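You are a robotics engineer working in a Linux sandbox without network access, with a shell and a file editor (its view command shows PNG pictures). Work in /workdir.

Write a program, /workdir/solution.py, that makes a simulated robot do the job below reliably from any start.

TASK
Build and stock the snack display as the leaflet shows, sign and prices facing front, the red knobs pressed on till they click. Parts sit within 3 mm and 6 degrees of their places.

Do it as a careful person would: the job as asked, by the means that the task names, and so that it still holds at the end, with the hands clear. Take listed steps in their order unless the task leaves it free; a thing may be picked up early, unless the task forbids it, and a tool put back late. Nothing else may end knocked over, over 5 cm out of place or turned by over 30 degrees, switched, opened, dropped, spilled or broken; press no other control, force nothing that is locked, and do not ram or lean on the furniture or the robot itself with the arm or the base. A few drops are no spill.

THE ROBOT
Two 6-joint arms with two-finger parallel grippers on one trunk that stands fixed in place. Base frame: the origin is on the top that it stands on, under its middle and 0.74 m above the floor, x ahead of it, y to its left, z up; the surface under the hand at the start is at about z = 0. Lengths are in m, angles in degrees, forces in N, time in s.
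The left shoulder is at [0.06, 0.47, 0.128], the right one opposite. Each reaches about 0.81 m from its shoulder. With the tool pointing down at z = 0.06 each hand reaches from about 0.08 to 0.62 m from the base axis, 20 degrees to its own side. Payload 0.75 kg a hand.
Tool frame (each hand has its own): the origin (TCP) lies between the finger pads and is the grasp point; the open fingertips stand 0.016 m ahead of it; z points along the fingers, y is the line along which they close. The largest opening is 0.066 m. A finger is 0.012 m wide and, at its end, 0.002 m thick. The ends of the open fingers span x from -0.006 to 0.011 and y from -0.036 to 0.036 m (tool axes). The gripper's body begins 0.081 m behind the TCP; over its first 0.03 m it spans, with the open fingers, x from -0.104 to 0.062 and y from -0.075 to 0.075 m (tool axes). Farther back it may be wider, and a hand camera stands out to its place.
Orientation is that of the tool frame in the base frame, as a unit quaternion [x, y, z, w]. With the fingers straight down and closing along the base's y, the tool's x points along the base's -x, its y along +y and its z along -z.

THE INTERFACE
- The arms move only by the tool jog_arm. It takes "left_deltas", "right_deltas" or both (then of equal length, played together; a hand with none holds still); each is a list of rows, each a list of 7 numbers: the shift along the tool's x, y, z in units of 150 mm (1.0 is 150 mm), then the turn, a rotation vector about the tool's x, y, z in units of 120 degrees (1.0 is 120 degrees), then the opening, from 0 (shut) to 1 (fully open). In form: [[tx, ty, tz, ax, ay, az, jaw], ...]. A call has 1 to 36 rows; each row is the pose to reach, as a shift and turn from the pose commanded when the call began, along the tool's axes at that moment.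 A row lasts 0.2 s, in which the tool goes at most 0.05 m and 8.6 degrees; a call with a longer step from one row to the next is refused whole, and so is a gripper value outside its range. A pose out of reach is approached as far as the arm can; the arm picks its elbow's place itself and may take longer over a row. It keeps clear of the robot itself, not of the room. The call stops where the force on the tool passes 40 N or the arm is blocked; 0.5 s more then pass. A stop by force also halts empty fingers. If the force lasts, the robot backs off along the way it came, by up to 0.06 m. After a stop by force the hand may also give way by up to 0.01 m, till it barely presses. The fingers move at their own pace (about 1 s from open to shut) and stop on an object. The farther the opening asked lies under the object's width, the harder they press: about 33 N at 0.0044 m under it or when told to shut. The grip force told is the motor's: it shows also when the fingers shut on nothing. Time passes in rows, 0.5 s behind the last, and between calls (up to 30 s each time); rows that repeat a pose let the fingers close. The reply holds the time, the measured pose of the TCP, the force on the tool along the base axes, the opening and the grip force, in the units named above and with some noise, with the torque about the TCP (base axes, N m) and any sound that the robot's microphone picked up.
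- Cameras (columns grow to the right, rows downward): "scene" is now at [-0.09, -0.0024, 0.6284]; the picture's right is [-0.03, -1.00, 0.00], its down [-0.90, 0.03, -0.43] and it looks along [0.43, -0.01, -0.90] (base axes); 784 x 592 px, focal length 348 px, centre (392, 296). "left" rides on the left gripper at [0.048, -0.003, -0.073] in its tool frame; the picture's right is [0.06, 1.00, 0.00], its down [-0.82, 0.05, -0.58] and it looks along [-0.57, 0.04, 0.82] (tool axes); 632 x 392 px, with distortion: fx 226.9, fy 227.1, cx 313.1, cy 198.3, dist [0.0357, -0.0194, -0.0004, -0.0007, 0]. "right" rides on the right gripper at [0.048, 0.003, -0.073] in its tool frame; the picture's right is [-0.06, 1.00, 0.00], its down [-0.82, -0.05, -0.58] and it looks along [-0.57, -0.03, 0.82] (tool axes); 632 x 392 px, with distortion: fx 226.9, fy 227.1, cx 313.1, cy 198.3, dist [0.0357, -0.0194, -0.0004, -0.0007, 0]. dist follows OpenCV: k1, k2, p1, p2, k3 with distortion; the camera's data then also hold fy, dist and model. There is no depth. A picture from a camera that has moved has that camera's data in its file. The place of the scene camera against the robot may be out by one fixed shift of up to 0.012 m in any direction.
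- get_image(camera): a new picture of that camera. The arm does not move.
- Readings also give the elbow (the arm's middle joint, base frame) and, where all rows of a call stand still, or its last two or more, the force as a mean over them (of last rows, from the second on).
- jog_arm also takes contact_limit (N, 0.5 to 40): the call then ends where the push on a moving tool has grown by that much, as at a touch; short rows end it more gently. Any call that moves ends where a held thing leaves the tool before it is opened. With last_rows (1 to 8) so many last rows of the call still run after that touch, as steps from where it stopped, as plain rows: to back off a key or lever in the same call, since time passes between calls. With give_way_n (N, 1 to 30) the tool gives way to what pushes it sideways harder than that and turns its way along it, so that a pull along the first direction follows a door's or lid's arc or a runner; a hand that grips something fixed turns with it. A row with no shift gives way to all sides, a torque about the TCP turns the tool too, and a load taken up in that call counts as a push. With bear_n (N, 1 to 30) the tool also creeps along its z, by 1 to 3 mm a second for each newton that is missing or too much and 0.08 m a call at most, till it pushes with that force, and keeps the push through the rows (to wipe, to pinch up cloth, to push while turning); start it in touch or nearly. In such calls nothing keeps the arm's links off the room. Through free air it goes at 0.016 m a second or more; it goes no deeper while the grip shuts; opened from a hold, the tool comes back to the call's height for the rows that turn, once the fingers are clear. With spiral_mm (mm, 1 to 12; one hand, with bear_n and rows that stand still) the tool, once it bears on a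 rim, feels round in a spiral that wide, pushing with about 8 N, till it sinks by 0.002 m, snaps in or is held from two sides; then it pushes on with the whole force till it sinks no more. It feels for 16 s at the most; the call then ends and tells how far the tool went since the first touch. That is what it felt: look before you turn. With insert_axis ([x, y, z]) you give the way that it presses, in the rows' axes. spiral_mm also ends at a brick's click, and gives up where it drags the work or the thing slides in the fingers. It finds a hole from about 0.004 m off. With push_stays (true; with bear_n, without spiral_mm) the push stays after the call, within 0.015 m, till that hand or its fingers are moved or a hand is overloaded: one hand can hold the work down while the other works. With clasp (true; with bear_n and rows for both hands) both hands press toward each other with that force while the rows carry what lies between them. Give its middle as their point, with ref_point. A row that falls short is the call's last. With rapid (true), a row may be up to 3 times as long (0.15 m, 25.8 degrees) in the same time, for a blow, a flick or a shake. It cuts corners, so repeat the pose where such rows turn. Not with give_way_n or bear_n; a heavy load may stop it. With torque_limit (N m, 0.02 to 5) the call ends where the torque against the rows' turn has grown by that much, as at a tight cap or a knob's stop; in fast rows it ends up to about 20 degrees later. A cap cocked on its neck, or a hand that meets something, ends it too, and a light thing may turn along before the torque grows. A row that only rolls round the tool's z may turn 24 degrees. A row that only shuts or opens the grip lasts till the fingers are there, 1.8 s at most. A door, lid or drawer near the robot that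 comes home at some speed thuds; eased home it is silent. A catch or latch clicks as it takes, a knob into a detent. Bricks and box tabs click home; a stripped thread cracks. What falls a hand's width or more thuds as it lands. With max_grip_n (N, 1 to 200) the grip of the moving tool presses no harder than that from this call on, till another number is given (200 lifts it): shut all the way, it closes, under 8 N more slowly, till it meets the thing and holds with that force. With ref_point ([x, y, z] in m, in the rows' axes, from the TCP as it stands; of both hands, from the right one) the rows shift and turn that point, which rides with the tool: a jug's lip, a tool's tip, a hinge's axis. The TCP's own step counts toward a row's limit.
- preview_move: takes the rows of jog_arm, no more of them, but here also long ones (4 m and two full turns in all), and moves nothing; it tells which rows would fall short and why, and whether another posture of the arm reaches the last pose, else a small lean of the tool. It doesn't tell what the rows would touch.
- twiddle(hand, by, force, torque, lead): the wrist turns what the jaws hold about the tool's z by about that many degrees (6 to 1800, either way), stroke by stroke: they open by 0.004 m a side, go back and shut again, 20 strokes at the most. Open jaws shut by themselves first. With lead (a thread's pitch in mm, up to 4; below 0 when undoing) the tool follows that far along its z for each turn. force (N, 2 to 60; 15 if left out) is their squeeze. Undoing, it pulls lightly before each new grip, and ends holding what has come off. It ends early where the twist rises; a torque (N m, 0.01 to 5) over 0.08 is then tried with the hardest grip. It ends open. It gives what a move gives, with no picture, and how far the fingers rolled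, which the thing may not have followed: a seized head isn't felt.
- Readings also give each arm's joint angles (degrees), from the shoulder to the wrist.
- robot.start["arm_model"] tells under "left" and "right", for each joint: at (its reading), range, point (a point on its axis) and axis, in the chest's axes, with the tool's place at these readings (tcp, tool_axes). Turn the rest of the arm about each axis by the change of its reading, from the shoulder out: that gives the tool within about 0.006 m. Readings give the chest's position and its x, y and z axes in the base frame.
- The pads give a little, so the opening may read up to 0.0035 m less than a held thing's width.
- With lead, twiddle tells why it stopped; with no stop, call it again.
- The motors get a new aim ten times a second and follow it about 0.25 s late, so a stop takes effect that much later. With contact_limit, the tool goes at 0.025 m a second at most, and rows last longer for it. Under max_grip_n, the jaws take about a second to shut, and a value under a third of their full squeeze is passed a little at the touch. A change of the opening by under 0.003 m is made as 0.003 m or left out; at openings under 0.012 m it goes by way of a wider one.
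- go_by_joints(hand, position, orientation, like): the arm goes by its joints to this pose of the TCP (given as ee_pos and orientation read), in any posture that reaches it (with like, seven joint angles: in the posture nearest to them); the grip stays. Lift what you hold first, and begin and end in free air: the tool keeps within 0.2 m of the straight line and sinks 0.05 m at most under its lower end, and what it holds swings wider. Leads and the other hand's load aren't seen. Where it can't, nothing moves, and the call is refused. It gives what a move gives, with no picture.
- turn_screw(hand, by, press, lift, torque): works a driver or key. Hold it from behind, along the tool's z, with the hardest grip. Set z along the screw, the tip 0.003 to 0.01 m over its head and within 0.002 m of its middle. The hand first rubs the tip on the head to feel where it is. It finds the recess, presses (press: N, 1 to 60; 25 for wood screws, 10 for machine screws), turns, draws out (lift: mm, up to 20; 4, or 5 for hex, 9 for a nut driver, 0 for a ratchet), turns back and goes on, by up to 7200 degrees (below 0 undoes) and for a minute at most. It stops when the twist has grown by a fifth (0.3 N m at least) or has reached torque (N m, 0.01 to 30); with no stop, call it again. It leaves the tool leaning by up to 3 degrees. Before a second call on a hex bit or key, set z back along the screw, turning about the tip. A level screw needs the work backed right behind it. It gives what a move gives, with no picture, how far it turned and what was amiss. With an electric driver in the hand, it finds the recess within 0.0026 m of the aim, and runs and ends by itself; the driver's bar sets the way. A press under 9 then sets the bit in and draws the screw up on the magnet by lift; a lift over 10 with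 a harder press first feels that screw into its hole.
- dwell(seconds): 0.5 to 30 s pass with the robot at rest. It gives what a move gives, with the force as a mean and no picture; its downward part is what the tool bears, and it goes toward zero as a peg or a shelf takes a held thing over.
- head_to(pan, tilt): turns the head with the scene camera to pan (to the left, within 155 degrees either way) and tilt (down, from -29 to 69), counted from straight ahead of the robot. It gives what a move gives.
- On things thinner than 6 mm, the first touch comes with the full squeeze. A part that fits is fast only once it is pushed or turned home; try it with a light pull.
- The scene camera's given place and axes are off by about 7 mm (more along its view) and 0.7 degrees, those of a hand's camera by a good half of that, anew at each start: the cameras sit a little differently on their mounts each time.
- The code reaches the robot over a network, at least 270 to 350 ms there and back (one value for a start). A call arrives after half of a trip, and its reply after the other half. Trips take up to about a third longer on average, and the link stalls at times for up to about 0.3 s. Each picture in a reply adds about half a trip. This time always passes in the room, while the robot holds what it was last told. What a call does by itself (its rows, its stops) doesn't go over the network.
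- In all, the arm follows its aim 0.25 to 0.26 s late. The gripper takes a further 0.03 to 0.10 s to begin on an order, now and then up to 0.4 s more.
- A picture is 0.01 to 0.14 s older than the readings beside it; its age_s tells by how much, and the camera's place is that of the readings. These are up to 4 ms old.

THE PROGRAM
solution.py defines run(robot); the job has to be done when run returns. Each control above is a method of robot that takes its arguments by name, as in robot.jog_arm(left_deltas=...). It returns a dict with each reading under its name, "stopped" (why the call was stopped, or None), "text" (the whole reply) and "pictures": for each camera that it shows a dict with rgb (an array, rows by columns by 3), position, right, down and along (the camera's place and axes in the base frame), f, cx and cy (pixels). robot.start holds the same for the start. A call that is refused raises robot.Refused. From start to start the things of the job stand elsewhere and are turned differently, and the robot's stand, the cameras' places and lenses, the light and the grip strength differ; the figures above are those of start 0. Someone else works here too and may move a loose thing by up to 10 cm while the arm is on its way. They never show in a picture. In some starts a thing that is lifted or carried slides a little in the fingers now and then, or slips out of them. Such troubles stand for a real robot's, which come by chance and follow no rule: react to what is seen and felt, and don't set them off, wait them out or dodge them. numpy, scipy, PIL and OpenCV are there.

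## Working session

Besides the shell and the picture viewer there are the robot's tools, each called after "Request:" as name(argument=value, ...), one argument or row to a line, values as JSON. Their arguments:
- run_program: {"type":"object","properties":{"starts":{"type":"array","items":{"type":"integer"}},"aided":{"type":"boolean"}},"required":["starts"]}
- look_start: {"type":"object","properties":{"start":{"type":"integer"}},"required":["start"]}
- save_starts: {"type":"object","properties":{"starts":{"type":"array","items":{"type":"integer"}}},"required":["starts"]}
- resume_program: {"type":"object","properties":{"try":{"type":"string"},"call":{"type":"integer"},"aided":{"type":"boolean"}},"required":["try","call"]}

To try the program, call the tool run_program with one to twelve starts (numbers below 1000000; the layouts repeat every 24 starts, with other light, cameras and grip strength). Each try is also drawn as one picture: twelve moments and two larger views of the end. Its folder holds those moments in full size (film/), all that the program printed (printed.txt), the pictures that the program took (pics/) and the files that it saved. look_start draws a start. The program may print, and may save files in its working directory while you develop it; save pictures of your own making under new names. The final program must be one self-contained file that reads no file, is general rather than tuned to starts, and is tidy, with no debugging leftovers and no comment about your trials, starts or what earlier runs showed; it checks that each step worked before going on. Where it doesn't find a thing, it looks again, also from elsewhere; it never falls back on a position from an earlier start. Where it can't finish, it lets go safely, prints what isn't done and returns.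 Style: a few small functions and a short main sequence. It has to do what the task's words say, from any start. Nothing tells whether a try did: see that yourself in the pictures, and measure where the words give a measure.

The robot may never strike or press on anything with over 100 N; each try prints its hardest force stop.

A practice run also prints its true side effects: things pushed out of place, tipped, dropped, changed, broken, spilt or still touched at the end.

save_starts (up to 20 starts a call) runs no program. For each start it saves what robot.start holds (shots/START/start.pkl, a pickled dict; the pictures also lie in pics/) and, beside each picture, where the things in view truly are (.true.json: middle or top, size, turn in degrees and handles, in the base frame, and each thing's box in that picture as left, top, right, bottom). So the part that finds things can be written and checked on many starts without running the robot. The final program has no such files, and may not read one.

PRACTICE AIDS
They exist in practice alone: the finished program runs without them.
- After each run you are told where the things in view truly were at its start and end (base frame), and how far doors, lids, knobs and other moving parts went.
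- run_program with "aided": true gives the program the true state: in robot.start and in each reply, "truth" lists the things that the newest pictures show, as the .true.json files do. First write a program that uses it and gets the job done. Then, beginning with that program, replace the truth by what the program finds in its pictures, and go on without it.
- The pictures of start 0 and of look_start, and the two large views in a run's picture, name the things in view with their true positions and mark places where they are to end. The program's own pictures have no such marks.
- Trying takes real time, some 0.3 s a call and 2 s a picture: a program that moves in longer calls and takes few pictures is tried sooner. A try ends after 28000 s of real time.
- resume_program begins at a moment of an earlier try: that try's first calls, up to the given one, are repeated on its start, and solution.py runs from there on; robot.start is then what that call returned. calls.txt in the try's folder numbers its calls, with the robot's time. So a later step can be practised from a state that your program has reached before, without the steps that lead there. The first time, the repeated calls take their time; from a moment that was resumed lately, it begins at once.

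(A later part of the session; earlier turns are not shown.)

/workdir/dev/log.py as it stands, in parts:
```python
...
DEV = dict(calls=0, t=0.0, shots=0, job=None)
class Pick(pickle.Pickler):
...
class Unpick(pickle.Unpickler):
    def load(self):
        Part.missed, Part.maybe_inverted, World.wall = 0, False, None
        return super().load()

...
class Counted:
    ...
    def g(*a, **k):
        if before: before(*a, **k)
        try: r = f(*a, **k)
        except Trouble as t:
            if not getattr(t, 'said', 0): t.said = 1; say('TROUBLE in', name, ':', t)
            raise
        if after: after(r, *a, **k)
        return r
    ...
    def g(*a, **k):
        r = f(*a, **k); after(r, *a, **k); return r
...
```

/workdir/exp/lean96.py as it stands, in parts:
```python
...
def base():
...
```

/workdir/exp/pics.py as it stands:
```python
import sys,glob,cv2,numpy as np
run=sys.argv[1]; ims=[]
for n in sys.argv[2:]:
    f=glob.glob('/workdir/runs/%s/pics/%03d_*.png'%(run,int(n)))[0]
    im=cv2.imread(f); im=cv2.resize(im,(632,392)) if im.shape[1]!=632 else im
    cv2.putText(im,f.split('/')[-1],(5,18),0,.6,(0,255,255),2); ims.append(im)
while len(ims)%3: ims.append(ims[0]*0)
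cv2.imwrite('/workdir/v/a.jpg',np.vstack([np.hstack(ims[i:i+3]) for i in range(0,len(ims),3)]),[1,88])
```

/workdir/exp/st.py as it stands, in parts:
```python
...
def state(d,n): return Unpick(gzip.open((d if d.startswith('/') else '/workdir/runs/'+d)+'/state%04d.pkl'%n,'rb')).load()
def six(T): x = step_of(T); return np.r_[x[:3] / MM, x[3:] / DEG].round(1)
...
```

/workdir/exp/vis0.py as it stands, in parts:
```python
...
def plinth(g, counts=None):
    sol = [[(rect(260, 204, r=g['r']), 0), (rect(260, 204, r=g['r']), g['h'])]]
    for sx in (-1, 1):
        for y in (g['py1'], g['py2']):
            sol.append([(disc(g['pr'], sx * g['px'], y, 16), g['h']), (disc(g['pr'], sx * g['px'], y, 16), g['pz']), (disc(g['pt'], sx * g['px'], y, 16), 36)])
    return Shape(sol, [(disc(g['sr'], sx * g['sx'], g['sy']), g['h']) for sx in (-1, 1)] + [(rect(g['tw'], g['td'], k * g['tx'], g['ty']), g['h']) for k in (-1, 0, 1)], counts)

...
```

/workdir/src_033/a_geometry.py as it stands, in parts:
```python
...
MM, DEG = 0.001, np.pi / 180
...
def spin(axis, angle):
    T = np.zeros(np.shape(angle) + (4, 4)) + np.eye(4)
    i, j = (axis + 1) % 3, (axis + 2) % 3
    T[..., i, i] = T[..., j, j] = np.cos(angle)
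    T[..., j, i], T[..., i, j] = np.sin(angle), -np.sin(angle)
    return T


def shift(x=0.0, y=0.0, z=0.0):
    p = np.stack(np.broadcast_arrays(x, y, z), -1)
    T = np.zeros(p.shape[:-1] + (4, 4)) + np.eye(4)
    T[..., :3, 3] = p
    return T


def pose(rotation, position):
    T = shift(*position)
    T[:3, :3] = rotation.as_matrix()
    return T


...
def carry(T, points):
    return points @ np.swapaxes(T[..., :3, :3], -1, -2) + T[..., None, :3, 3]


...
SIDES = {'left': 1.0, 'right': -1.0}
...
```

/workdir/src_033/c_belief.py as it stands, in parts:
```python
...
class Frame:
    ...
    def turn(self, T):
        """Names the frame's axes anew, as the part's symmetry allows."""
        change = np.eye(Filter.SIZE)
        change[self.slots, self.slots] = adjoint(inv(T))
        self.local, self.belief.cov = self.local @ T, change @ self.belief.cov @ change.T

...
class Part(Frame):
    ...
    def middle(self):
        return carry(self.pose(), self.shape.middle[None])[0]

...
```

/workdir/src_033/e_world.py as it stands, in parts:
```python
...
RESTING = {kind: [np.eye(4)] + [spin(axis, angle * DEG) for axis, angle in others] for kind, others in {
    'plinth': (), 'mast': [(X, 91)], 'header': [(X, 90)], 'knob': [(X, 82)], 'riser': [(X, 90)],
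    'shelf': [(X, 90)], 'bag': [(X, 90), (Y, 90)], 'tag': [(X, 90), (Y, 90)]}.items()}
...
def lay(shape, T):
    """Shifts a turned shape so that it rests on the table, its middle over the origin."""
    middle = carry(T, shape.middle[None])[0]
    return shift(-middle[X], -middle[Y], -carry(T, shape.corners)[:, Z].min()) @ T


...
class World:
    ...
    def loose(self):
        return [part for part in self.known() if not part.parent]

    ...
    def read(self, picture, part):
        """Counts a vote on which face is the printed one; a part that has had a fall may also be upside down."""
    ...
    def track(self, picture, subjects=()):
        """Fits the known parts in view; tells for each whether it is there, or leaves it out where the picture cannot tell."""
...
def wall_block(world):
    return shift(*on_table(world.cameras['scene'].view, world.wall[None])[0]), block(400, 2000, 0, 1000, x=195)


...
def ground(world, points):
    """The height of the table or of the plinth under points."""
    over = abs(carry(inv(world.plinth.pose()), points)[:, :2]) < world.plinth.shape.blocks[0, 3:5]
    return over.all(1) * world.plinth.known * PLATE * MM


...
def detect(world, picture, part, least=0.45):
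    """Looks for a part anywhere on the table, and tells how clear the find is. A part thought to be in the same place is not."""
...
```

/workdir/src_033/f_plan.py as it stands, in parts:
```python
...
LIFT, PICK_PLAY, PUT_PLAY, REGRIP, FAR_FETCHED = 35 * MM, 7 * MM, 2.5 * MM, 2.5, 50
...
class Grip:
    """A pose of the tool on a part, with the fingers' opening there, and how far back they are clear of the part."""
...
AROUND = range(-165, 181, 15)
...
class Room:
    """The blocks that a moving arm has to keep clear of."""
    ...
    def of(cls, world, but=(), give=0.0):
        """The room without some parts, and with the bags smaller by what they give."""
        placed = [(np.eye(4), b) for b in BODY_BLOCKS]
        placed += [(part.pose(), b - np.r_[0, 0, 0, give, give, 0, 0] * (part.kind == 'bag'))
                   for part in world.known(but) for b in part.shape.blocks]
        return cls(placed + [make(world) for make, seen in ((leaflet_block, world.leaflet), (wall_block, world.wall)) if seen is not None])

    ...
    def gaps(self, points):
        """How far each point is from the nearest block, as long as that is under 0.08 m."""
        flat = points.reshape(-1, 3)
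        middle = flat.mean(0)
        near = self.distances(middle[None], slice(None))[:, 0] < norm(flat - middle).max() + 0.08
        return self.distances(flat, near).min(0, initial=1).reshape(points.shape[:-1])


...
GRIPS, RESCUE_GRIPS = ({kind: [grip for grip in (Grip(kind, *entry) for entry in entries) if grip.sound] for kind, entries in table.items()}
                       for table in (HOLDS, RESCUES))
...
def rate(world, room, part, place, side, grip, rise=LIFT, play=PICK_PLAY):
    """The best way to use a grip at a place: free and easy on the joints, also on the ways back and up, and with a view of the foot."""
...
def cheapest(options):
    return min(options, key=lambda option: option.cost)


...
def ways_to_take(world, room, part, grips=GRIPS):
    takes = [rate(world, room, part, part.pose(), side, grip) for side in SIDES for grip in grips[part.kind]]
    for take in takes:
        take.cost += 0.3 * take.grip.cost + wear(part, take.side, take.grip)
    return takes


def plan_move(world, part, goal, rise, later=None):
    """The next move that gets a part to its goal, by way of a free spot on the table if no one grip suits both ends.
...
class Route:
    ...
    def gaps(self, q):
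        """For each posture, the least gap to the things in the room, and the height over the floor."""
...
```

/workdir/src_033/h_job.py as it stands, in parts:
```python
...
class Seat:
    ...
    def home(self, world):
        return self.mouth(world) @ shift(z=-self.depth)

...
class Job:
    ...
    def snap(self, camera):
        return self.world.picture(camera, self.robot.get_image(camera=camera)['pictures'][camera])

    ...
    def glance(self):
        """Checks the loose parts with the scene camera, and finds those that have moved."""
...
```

View /workdir/v/a.jpg

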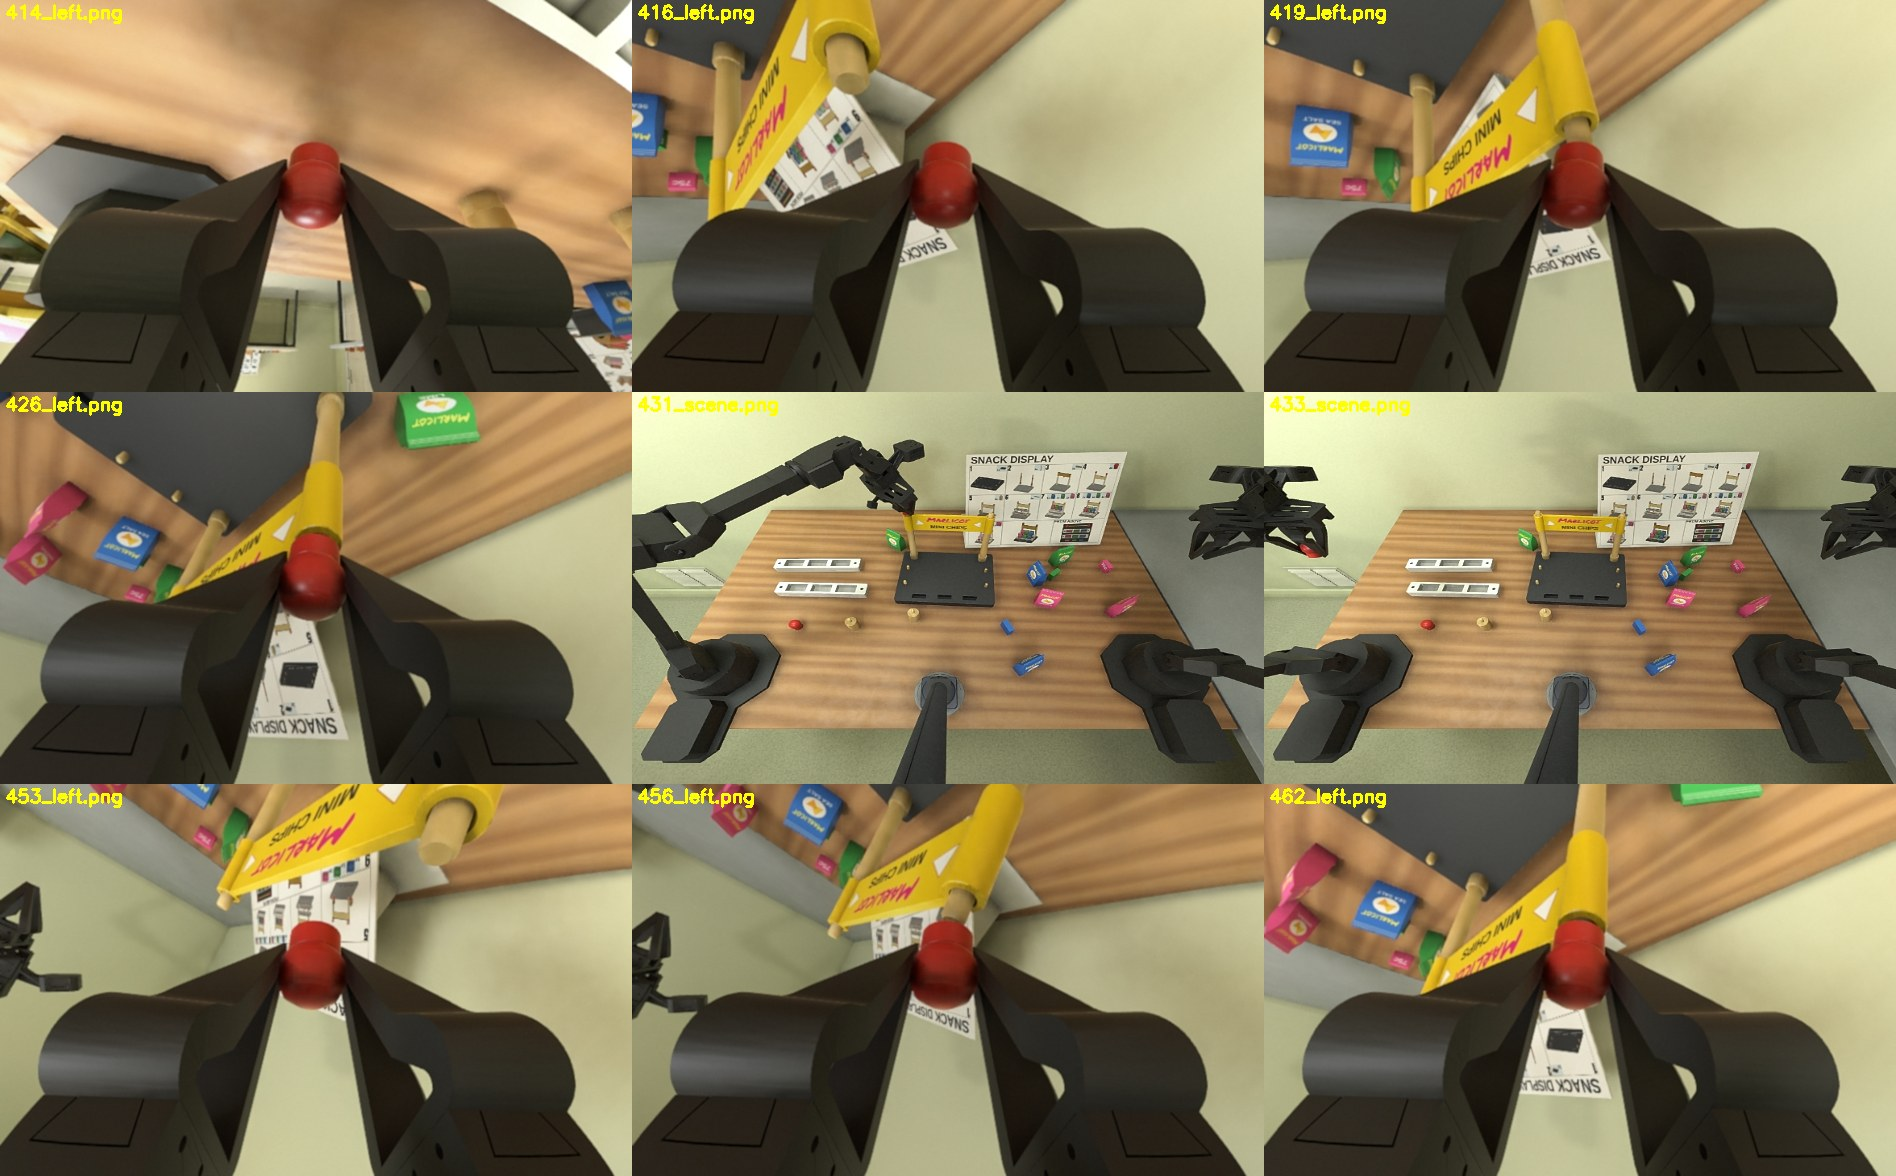

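```bash
cd /workdir && python - <<'P'
import glob,re
for d in sorted(glob.glob('runs/033_start*'),key=lambda s:int(s.split('start')[1])):
    L=[l.split() for l in open(d+'/calls.txt')]; t=[float(l[1]) for l in L]; k=[l[3] for l in L]
    dt=[0]+[b-a for a,b in zip(t,t[1:])]; out=[]
    for i in range(1,len(L)-6):
        if k[i-1]=='get_image' and k[i]=='jog_arm':
            j=i+1
            while j<len(L) and k[j]=='jog_arm' and 1.9<=dt[j]<=2.3: j+=1
            if j<len(L) and k[j]=='jog_arm' and 4.7<=dt[j]<=5.2 and all(x=='jog_arm' for x in k[i-5:i-1]) and 2.5<dt[i]<4.5: out.append((i,j-i))
    print(d,out)
P
grep -n -A12 "^38[0-9] " runs/033_start106/calls.txt | sed -n 1,60p | cut -d- -f2 | tr '\n' '|'; echo; grep -h -A4 "rolled True" runs/032_start8[4-7]/log.txt | grep -B1 -A1 pressed | cut -c1-150 | head -40
```

```text
runs/033_start96 [(156, 2)]
runs/033_start97 [(164, 2), (209, 2)]
runs/033_start98 [(135, 1), (163, 2)]
runs/033_start99 []
runs/033_start100 [(255, 2), (282, 1)]
runs/033_start101 [(139, 2), (171, 2)]
runs/033_start102 [(151, 2), (183, 2)]
runs/033_start103 [(144, 2), (197, 2)]
runs/033_start104 [(138, 1), (177, 1)]
runs/033_start105 [(148, 1), (179, 2)]
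runs/033_start106 [(421, 2), (465, 2)]
runs/033_start107 [(198, 2), (225, 2)]
380:380 781.7 s jog_arm|381:381 783.1 s jog_arm|382:382 784.6 s jog_arm|383:383 786.1 s jog_arm|384:384 787.6 s jog_arm|385:385 788.0 s get_image|386:386 791.3 s jog_arm|387:387 793.3 s jog_arm|388:388 795.4 s jog_arm|389:389 798.2 s jog_arm|390 798.5 s get_image|391 804.0 s jog_arm|392 804.3 s get_image|393 809.3 s jog_arm|394 809.6 s get_image|395 813.4 s jog_arm|396 814.6 s jog_arm|397 816.3 s jog_arm|398 818.5 s jog_arm|399 818.9 s get_image|400 819.9 s get_image|401 824.6 s jog_arm|
 181  396.5    reply {'heard': 'snap'}
 181  396.5    probed [1.6, -4.4, -7.1, -1.0, -1.8, 0.4] F [1.0, -0.5, 14.8] pressed 14
 182  401.3    probed [0.3, -2.6, -7.2, -0.1, -1.2, 0.1] F [-1.5, 4.4, 4.2] pressed 1
 182  401.3 leave; in hand [-2.3  1.2  5.2  4.1  0.6  0.1]
--
 213  456.9    probed [-0.5, 0.1, -6.1, -0.0, -0.5, -0.2] F [-4.0, 5.8, -1.1] rolled True
 214  460.1    probed [4.1, -4.3, -6.6, -1.3, -2.2, -0.1] F [3.3, -4.4, 17.3] pressed 14
 215  462.1    reply {'heard': 'snap'}
 215  462.1    probed [4.4, -4.8, -7.4, -2.2, -3.3, 0.1] F [2.8, -3.7, 20.1] pressed 20
 216  467.0    probed [1.8, -3.1, -7.3, -0.7, -1.5, 0.1] F [-2.0, 3.1, 5.1] pressed 1
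--
--
 290  739.0    probed [-0.3, -0.1, -6.2, 0.4, 0.2, 0.1] F [-5.4, 7.7, -2.6] rolled True
 291  742.9    probed [-3.4, 3.4, -7.2, 2.1, 1.8, 0.3] F [5.1, -6.7, 16.7] pressed 14
 292  745.0    reply {'heard': 'snap'}
 292  745.0    probed [-4.5, 2.6, -8.4, 3.1, 2.8, 0.3] F [5.3, -5.8, 20.5] pressed 20
 293  749.9    probed [-3.9, 1.2, -8.4, 1.1, 1.2, 0.1] F [-5.9, 8.0, 0.9] pressed 1
--
--
 322  808.5    reply {'heard': 'snap'}
 322  808.5    probed [-1.4, 6.0, -8.1, 1.6, 1.2, 0.1] F [0.8, -5.9, 17.1] pressed 14
 323  813.3    probed [0.3, 3.4, -8.1, 0.4, 0.6, 0.2] F [-0.6, 0.7, 7.6] pressed 1
 323  813.3 leave; in hand [-0.8 -0.5  3.6 -2.9 -0.6 -0.1]
--
 233  507.6    reply {'heard': 'snap'}
 233  507.6    probed [3.0, 4.0, -11.6, 1.3, -1.1, -0.1] F [6.0, -4.0, 15.8] pressed 14
 234  512.4    probed [0.7, 2.9, -11.3, 0.6, -0.4, -0.2] F [1.1, -0.8, 7.7] pressed 1
 234  512.4 leave; in hand [-0.   1.4  3.4  4.7 -3.3  0. ]
--
 281  611.8    reply {'heard': 'snap'}
 281  611.8    probed [-3.3, 4.4, -7.3, 1.5, 1.4, -0.6] F [4.7, 3.8, 17.3] pressed 14
 282  616.6    probed [-2.6, 1.0, -7.3, 0.6, 0.4, -0.4] F [-3.1, -3.5, 3.0] pressed 1
 282  616.6 leave; in hand [-0.9  0.1 -1.7  0.  -0.5 -0. ]
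--
 235  486.9    probed [0.6, -1.5, -6.4, 0.3, 0.1, -0.0] F [-2.5, 4.3, -1.8] rolled True
 236  490.2    probed [2.2, -5.0, -7.3, -1.0, -0.7, -0.2] F [1.1, -2.0, 16.1] pressed 14
 237  492.2    reply {'heard': 'snap'}
 237  492.2    probed [1.8, -6.6, -18.0, -1.1, -0.9, -0.3] F [3.3, -2.2, 17.5] pressed 20
 238  497.1    probed [-0.3, -3.9, -17.9, 0.1, -0.1, -0.3] F [-2.2, 3.6, 1.8] pressed 1
--
```

```bash
cd /workdir && export OMP_NUM_THREADS=1 && cat > exp/knob96.py <<'P'
exec(open('/workdir/exp/lean96.py').read().split("if __name__")[0])
r,j=base(); w=j.world
k=[p for p in w.parts if p.kind=='knob' and not p.seated][0]; k.known=False; k.doubted=True
r.n=346; j.glance()
for n in (315,317,320,322):
    r.n=n; p=j.snap('right'); m=w.track(p,[k]).get(k) or 0; m=detect(w,p,k,max(.45,m+.03)) or m
    print(n,round(m,2),(k.middle()/MM).round(),k.pose()[:3,Z].round(2))
print(six(w.plinth.pose()), w.leaflet is not None, w.wall is not None and wall_block(w)[0][0,3])
with gzip.open('/tmp/k96.pkl','wb') as f: j.robot=None; [setattr(a,'robot',None) for a in j.arms.values()]; Pick(f).dump(j)
P
sed -i 's/^exec(open(.\/workdir\/exp\/st.py.).read())$/exec(open("\/workdir\/exp\/st.py").read()); DEV={}/' exp/lean96.py; python exp/knob96.py; python exp/pics.py 033_start96 315 317 320
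```

```text
315 0.76 [473. -87.  13.] [-0.99 -0.03  0.14]
317 0.7 [472. -86.  13.] [-0.99 -0.03  0.14]
320 0.76 [473. -85.  13.] [-0.99 -0.04  0.14]
322 0.67 [473. -86.  13.] [-0.99 -0.04  0.14]
[350.1 -74.6  -1.4  -0.1   0.1 -87.1] True 0.673273760668675
```

View /workdir/v/a.jpg

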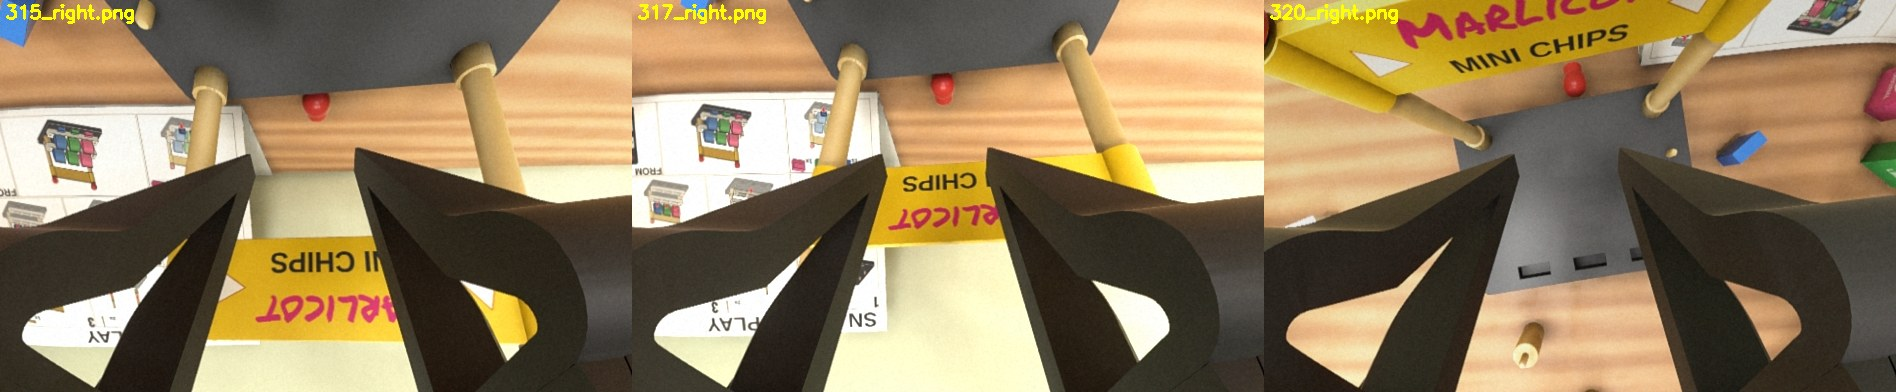

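```bash
cd /workdir && export OMP_NUM_THREADS=1 && cat > exp/k2.py <<'P'
exec(open('/workdir/exp/st.py').read()); DEV={}
j=Unpick(gzip.open('/tmp/k96.pkl','rb')).load(); w=j.world
k=[p for p in w.parts if p.kind=='knob' and not p.seated][0]; room=Room.of(w,[k])
def test(name,grips):
    t=[u for u in ways_to_take(w,room,k,{'knob':grips}) if np.isfinite(u.cost)]
    print(name,len(grips),len(t),[(u.side,round(u.cost,1),(k.pose()@u.turn@u.grip.pose)[:3,Z].round(2).tolist()) for u in sorted(t,key=lambda u:u.cost)[:3]])
test('usual',GRIPS['knob']); test('rescue',RESCUE_GRIPS['knob'])
for ah in (8,11): test('ends%d'%ah,[Grip('knob',shift(z=16*MM)@spin(X,90*DEG)@shift(-2*MM,0,-ah*MM),32*MM,0)])
for d in (20,35,-20,-35): test('diag%d'%d,[Grip('knob',shift(z=18.5*MM)@spin(X,d*DEG)@spin(Y,np.pi+l*DEG)@shift(-2*MM,0,-8*MM),28*MM,0) for l in AROUND])
# which spots on the table can a fallen knob be taken from
ends=[Grip('knob',shift(z=16*MM)@spin(X,90*DEG)@shift(-2*MM,0,-10*MM),32*MM,0)]
rng=np.random.default_rng(0); n=a=b=0
for _ in range(150):
    T=w.plinth.pose()@shift(*rng.uniform([-.2,-.15],[.2,.2]))@spin(Z,rng.uniform(0,7)); T[Z,3]=0; T[Z,3]=ground(w,T[None,:3,3])[0]
    k.local=T@lay(k.shape,RESTING['knob'][1])
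    if room.gaps(carry(k.pose(),k.shape.points)).min()<-2*MM: continue
    f=lambda g: np.isfinite(cheapest(ways_to_take(w,room,k,{'knob':g})).cost)
    x=f(RESCUE_GRIPS['knob']) or f(GRIPS['knob']); y=x or f(ends); n+=1; a+=x; b+=y
print(n,a,b)
P
python exp/k2.py
```

```text
usual 19 0 []
rescue 24 0 []
ends8 1 0 []
ends11 1 0 []
diag20 24 0 []
diag35 24 0 []
diag-20 24 0 []
diag-35 24 0 []
117 93 97
```

```bash
cd /workdir && export OMP_NUM_THREADS=1 && cat > exp/h2.py <<'P'
exec(open('/workdir/exp/st.py').read()); DEV={}
import re
edge=[Grip('header',shift(x*MM,0,28*MM)@spin(X,s*90*DEG)@spin(Z,h*DEG)@spin(Y,l*DEG)@shift(-2*MM,0,-8*MM),56*MM,4+(l/50)**2) for x in (0,) for s in (-1,1) for h in (0,180) for l in range(-45,46,15)]
print(len(edge),sum(g.sound for g in edge),[round(g.back/MM) for g in edge[:7]])
GRIPS['header']+=[g for g in edge if g.sound]
rng=np.random.default_rng(0)
for d in sorted(glob.glob('/workdir/runs/032_start*')):
    n=[int(l.split()[0]) for l in open(d+'/log.txt') if '===== header' in l][0]
    j=state(d,n); w=j.world; seat=j.seats[2]; h=next(filter(seat.takes,w.parts)); room=Room.of(w,[h]); goal=seat.home(w)
    L=sorted([rate(w,room,h,goal,s,g,seat.depth+8*MM,PUT_PLAY) for s in SIDES for g in edge if g.sound],key=lambda u:u.cost)
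    res=[]; T0=h.middle()
    while len(res)<3:
        at=T0+rng.uniform(0,1)*(w.plinth.middle()-T0)+rng.normal(0,.04,3); at[2]=0
        h.local=shift(*at)@spin(Z,rng.uniform(0,7))@lay(h.shape,spin(X,rng.choice([-90,90])*DEG))
        if room.gaps(carry(h.pose(),h.shape.points)).min()<0: continue
        try: m=plan_move(w,h,goal,seat.depth+8*MM); res.append('%s%.0f%s'%(m.side[0],m.cost,'' if m.spot is None else '>spot'))
        except Trouble as t: res.append('no')
    print(d[-2:],round(six(w.plinth.pose())[5]),'leaves',sum(np.isfinite(u.cost) for u in L),round(L[0].cost,1),res,flush=True)
P
timeout 570 python exp/h2.py
```

```text
28 28 [34, 27, 25, 25, 25, 27, 34]
84 -19 leaves 21 0.0 ['l6', 'no', 'l5']
85 171 leaves 25 0.0 ['r7', 'r6', 'no']
86 -96 leaves 17 0.1 ['l5', 'no', 'l5']
87 0 leaves 19 0.0 ['no', 'l6', 'no']
88 -89 leaves 16 0.1 ['no', 'no', 'l6']
89 -85 leaves 15 0.1 ['no', 'l6', 'no']
90 -90 leaves 17 0.1 ['l5', 'l5', 'l5']
91 -90 leaves 16 0.1 ['no', 'no', 'no']
92 85 leaves 7 0.2 ['no', 'l7', 'no']
93 -92 leaves 16 0.1 ['l5', 'l5', 'l5']
94 178 leaves 24 0.0 ['l6', 'l6', 'no']
95 -90 leaves 17 0.1 ['no', 'l5', 'no']
```

```bash
cd /workdir && export OMP_NUM_THREADS=1 && sed -n 60,112p src/b_parts.py && cat > exp/h3.py <<'P'
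exec(open('/workdir/exp/st.py').read()); DEV={}
def mk(xs,ah): return [Grip('header',shift(x*MM,0,28*MM)@spin(X,s*90*DEG)@spin(Z,h*DEG)@spin(Y,l*DEG)@shift(-2*MM,0,-ah*MM),56*MM,4+(l/50)**2) for x in xs for s in (-1,1) for h in (0,180) for l in range(-45,46,15)]
sets={'a8':mk((0,),8),'a10':mk((0,),10),'a8x':mk((-40,0,40),8),'a10x':mk((-40,0,40),10)}
rng=np.random.default_rng(0); tot=collections.Counter()
for d in sorted(glob.glob('/workdir/runs/032_start*')):
    n=[int(l.split()[0]) for l in open(d+'/log.txt') if '===== header' in l][0]
    j=state(d,n); w=j.world; seat=j.seats[2]; h=next(filter(seat.takes,w.parts)); room=Room.of(w,[h]); goal=seat.home(w)
    res=[]; T0=h.middle()
    while len(res)<4:
        at=T0+rng.uniform(0,1)*(w.plinth.middle()-T0)+rng.normal(0,.04,3); at[2]=0
        h.local=shift(*at)@spin(Z,rng.uniform(0,7))@lay(h.shape,spin(X,rng.choice([-90,90])*DEG))
        if room.gaps(carry(h.pose(),h.shape.points)).min()<0: continue
        r=[]
        for name,g in sets.items():
            c=cheapest(ways_to_take(w,room,h,{'header':g})).cost; tot[name]+=np.isfinite(c); r.append(round(c,1))
        bare=cheapest(ways_to_take(w,Room.of(w,[p for p in w.loose() if p is not w.plinth]),h,{'header':sets['a8x']})).cost
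        res.append(((at[:2]/MM).round().tolist(),r,round(bare,1)))
    print(d[-2:],res,flush=True)
print(tot)
P
timeout 570 python exp/h3.py | sed 's/np.float64//g'
```

```text
        for ring, z in rims:
            corners, normals = faces_of(prism(ring, z, z + 1))
            edges.append(np.stack([corners[0], np.roll(corners[0], -1, 0), normals[-1], normals[-1]], 1))
            painted += [False] * len(ring)
        self.sample(np.vstack(edges), np.array(painted))
        self.corners = np.vstack(self.hulls)
        self.middle = (self.corners.min(0) + self.corners.max(0)) / 2
        self.outline = self.points[np.unique(np.round(self.points / (12 * MM)), axis=0, return_index=True)[1]]

    def sample(self, edges, painted):
        span = edges[:, 1] - edges[:, 0]
        counts = np.ceil(norm(span) / (1.5 * MM)).astype(int)
        k = np.repeat(np.arange(len(edges)), counts)
        share = np.concatenate([(np.arange(n) + 0.5) / n for n in counts])
        self.points, self.steps = edges[k, 0] + share[:, None] * span[k], span[k] / counts[k, None]
        self.normals, self.painted = edges[k, 2:], painted[k]
        bend = (self.normals[:, 0] * self.normals[:, 1]).sum(1)
        self.sharp = (bend < 0.6) | ((bend > 0.9999) & (self.normals[:, 0, Z] > 0.9999))


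def bag(wide=1.0, thick=1.0):
    """A bag, squeezed to a share of its width or thickness; no edge shows where the crimp begins."""
    body = [(rect(52 * wide, depth * thick), z) for depth, z in ((26, 0), (26, 41), (19, 56), (3, 71))]
    shape = Shape([body, prism(rect(52 * wide, 3 * thick), 71, 80)], (),
                  [block(52, 26, 0, 50), block(52, 21, 50, 62), block(52, 12, 62, 71), block(52, 4, 71, 80)])
    shape.normals[abs(shape.points[:, Z] - 71 * MM) < 0.01 * MM] = 0
    return shape


PLATE, SOCKET, MAST_X, MAST_Y, PEG_X, FRONT_ROW, REAR_ROW, TAG_ROW, PITCH = 22, 12, 98, 78, 108, -36, 24, -82, 66
PEGS = [(s * PEG_X, y) for s in (-1, 1) for y in (FRONT_ROW, REAR_ROW)]
COLUMNS = {'pink': -PITCH, 'green': 0, 'blue': PITCH}
SHAPES = {
    'plinth': Shape([prism(rect(260, 204, radius=8), 2, PLATE)] + [lathe([(4, PLATE), (4, 33.5), (2.9, 36)], *at) for at in PEGS],
                    [(disc(12.6, s * MAST_X, MAST_Y), PLATE) for s in (-1, 1)]
                    + [(rect(37.2, 15.2, x, TAG_ROW), PLATE) for x in COLUMNS.values()],
                    [block(260, 204, 0, PLATE)] + [post(4, PLATE, 36, *at) for at in PEGS], turns=1, tan=range(1, 5)),
    'mast': Shape([lathe([(12, 0), (12, 29)]), lathe([(9, 29), (9, 142.5)]), lathe([(6, 142.5), (6, 208)])], (),
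                  [post(12, 0, 29), post(9, 29, 143), post(6, 143, 208)], turns=0),
    'header': Shape([prism(disc(11, s * MAST_X), 0, 55) for s in (-1, 1)] + [prism(rect(180, 6), 0, 55)],
                    [(disc(6.6, s * MAST_X), 55) for s in (-1, 1)],
                    [post(11, 0, 55, s * MAST_X) for s in (-1, 1)] + [block(180, 6, 0, 55)]),
    'knob': Shape([lathe([(11, 0), (11, 11)]), ball(13.5, 32)], (), [post(13.5, 0, 32)], turns=0),
    'riser': Shape([lathe([(14, 0), (14, 40)]), lathe([(4, 40), (4, 51.5), (2.9, 54)])], (), [post(14, 0, 40), post(4, 40, 54)], turns=0),
    'shelf': Shape([prism(rect(240, 40, radius=4), 0, 24)],
                   [(disc(4.4, s * PEG_X, corners=12), 24) for s in (-1, 1)] + [(rect(53.2, 27.2, x), 24) for x in COLUMNS.values()],
                   [block(240, 40, 0, 24)]),
    'bag': bag(),
    'tag': Shape([prism(rect(36, 14), 0, 32)], (), [block(36, 14, 0, 32)]),
}
KIT = ([('plinth', 'black')] + [('header', 'yellow')] + 2 * [('shelf', 'white')] + [('bag', c) for c in COLUMNS for _ in (0, 1)]
       + [('tag', c) for c in COLUMNS] + 2 * [('knob', 'red')] + 2 * [('mast', 'tan')] + 2 * [('riser', 'tan')])
84 [([437.0, 72.0], [(2.5), (2.1), (2.5), (2.1)], (2.2)), ([594.0, 230.0], [(2.0), (1.7), (2.0), (1.7)], (2.0)), ([577.0, 274.0], [(2.0), (1.6), (2.0), (1.6)], (2.0)), ([581.0, 274.0], [(2.0), (1.6), (1.9), (1.5)], (1.9))]
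85 [([185.0, -110.0], [(2.5), (2.0), (2.0), (1.6)], (2.0)), ([192.0, -145.0], [(2.1), (1.7), (2.1), (1.7)], (2.0)), ([184.0, -111.0], [(2.3), (1.9), (2.3), (1.9)], (2.2)), ([178.0, -121.0], [(2.3), (1.8), (2.2), (1.8)], (2.1))]
86 [([573.0, 236.0], [(2.0), (1.6), (1.9), (1.5)], (1.9)), ([499.0, 173.0], [(2.3), (1.9), (1.9), (1.5)], (1.9)), ([522.0, 183.0], [(2.0), (1.5), (2.0), (1.5)], (2.0)), ([498.0, 250.0], [(1.9), (1.5), (1.9), (1.5)], (1.9))]
87 [([550.0, 345.0], [(1.9), (1.5), (1.9), (1.5)], (1.9)), ([544.0, 200.0], [(2.0), (1.6), (1.9), (1.5)], (1.9)), ([544.0, 193.0], [(2.2), (1.8), (1.9), (1.5)], (1.9)), ([586.0, 173.0], [(3.1), (2.1), (2.2), (1.7)], (2.2))]
88 [([435.0, 172.0], [(1.9), (1.5), (1.9), (1.5)], (1.9)), ([425.0, 223.0], [(1.9), (1.5), (1.9), (1.5)], (1.9)), ([451.0, 230.0], [(1.9), (1.5), (1.9), (1.5)], (1.9)), ([390.0, 232.0], [(1.9), (1.5), (1.9), (1.5)], (1.9))]
89 [([574.0, 389.0], [(2.4), (1.9), (1.9), (1.5)], (1.9)), ([569.0, 357.0], [(1.9), (1.5), (1.9), (1.5)], (1.9)), ([568.0, 417.0], [(2.2), (1.7), (1.9), (1.5)], (1.9)), ([574.0, 350.0], [(1.9), (1.5), (1.9), (1.5)], (1.9))]
90 [([347.0, 218.0], [(2.5), (2.3), (2.0), (1.5)], (2.0)), ([425.0, 385.0], [(1.9), (1.5), (1.9), (1.5)], (1.9)), ([442.0, 394.0], [(1.9), (1.5), (1.9), (1.5)], (1.9)), ([442.0, 223.0], [(2.2), (1.8), (2.0), (1.6)], (2.0))]
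91 [([578.0, 407.0], [(1.9), (1.5), (1.9), (1.5)], (1.9)), ([496.0, 352.0], [(1.9), (1.5), (1.9), (1.5)], (1.9)), ([555.0, 303.0], [(2.0), (1.5), (1.9), (1.5)], (1.9)), ([498.0, 337.0], [(1.9), (1.5), (1.9), (1.5)], (1.9))]
92 [([538.0, 218.0], [(2.0), (1.6), (2.0), (1.6)], (1.9)), ([535.0, 153.0], [(2.0), (1.7), (2.0), (1.6)], (2.0)), ([610.0, 284.0], [(2.3), (1.9), (2.2), (1.8)], (2.1)), ([501.0, 322.0], [(1.9), (1.5), (1.9), (1.5)], (1.9))]
93 [([545.0, 298.0], [(1.9), (1.5), (1.9), (1.5)], (1.9)), ([568.0, 338.0], [(1.9), (1.5), (1.9), (1.5)], (1.9)), ([564.0, 364.0], [(1.9), (1.5), (1.9), (1.5)], (1.9)), ([541.0, 282.0], [(2.0), (1.5), (2.0), (1.5)], (2.0))]
94 [([564.0, 242.0], [(2.3), (1.8), (2.0), (1.5)], (1.9)), ([572.0, 259.0], [(1.9), (1.5), (1.9), (1.5)], (1.9)), ([525.0, 209.0], [(inf), (3.9), (1.9), (1.5)], (1.9)), ([542.0, 136.0], [(inf), (inf), (inf), (inf)], (1.9))]
95 [([542.0, 320.0], [(1.9), (1.5), (1.9), (1.5)], (1.9)), ([545.0, 295.0], [(1.9), (1.5), (1.9), (1.5)], (1.9)), ([538.0, 293.0], [(1.9), (1.5), (1.9), (1.5)], (1.9)), ([548.0, 268.0], [(2.0), (1.6), (1.9), (1.5)], (1.9))]
Counter({'a10': np.int64(47), 'a8x': np.int64(47), 'a10x': np.int64(47), 'a8': np.int64(46)})
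```

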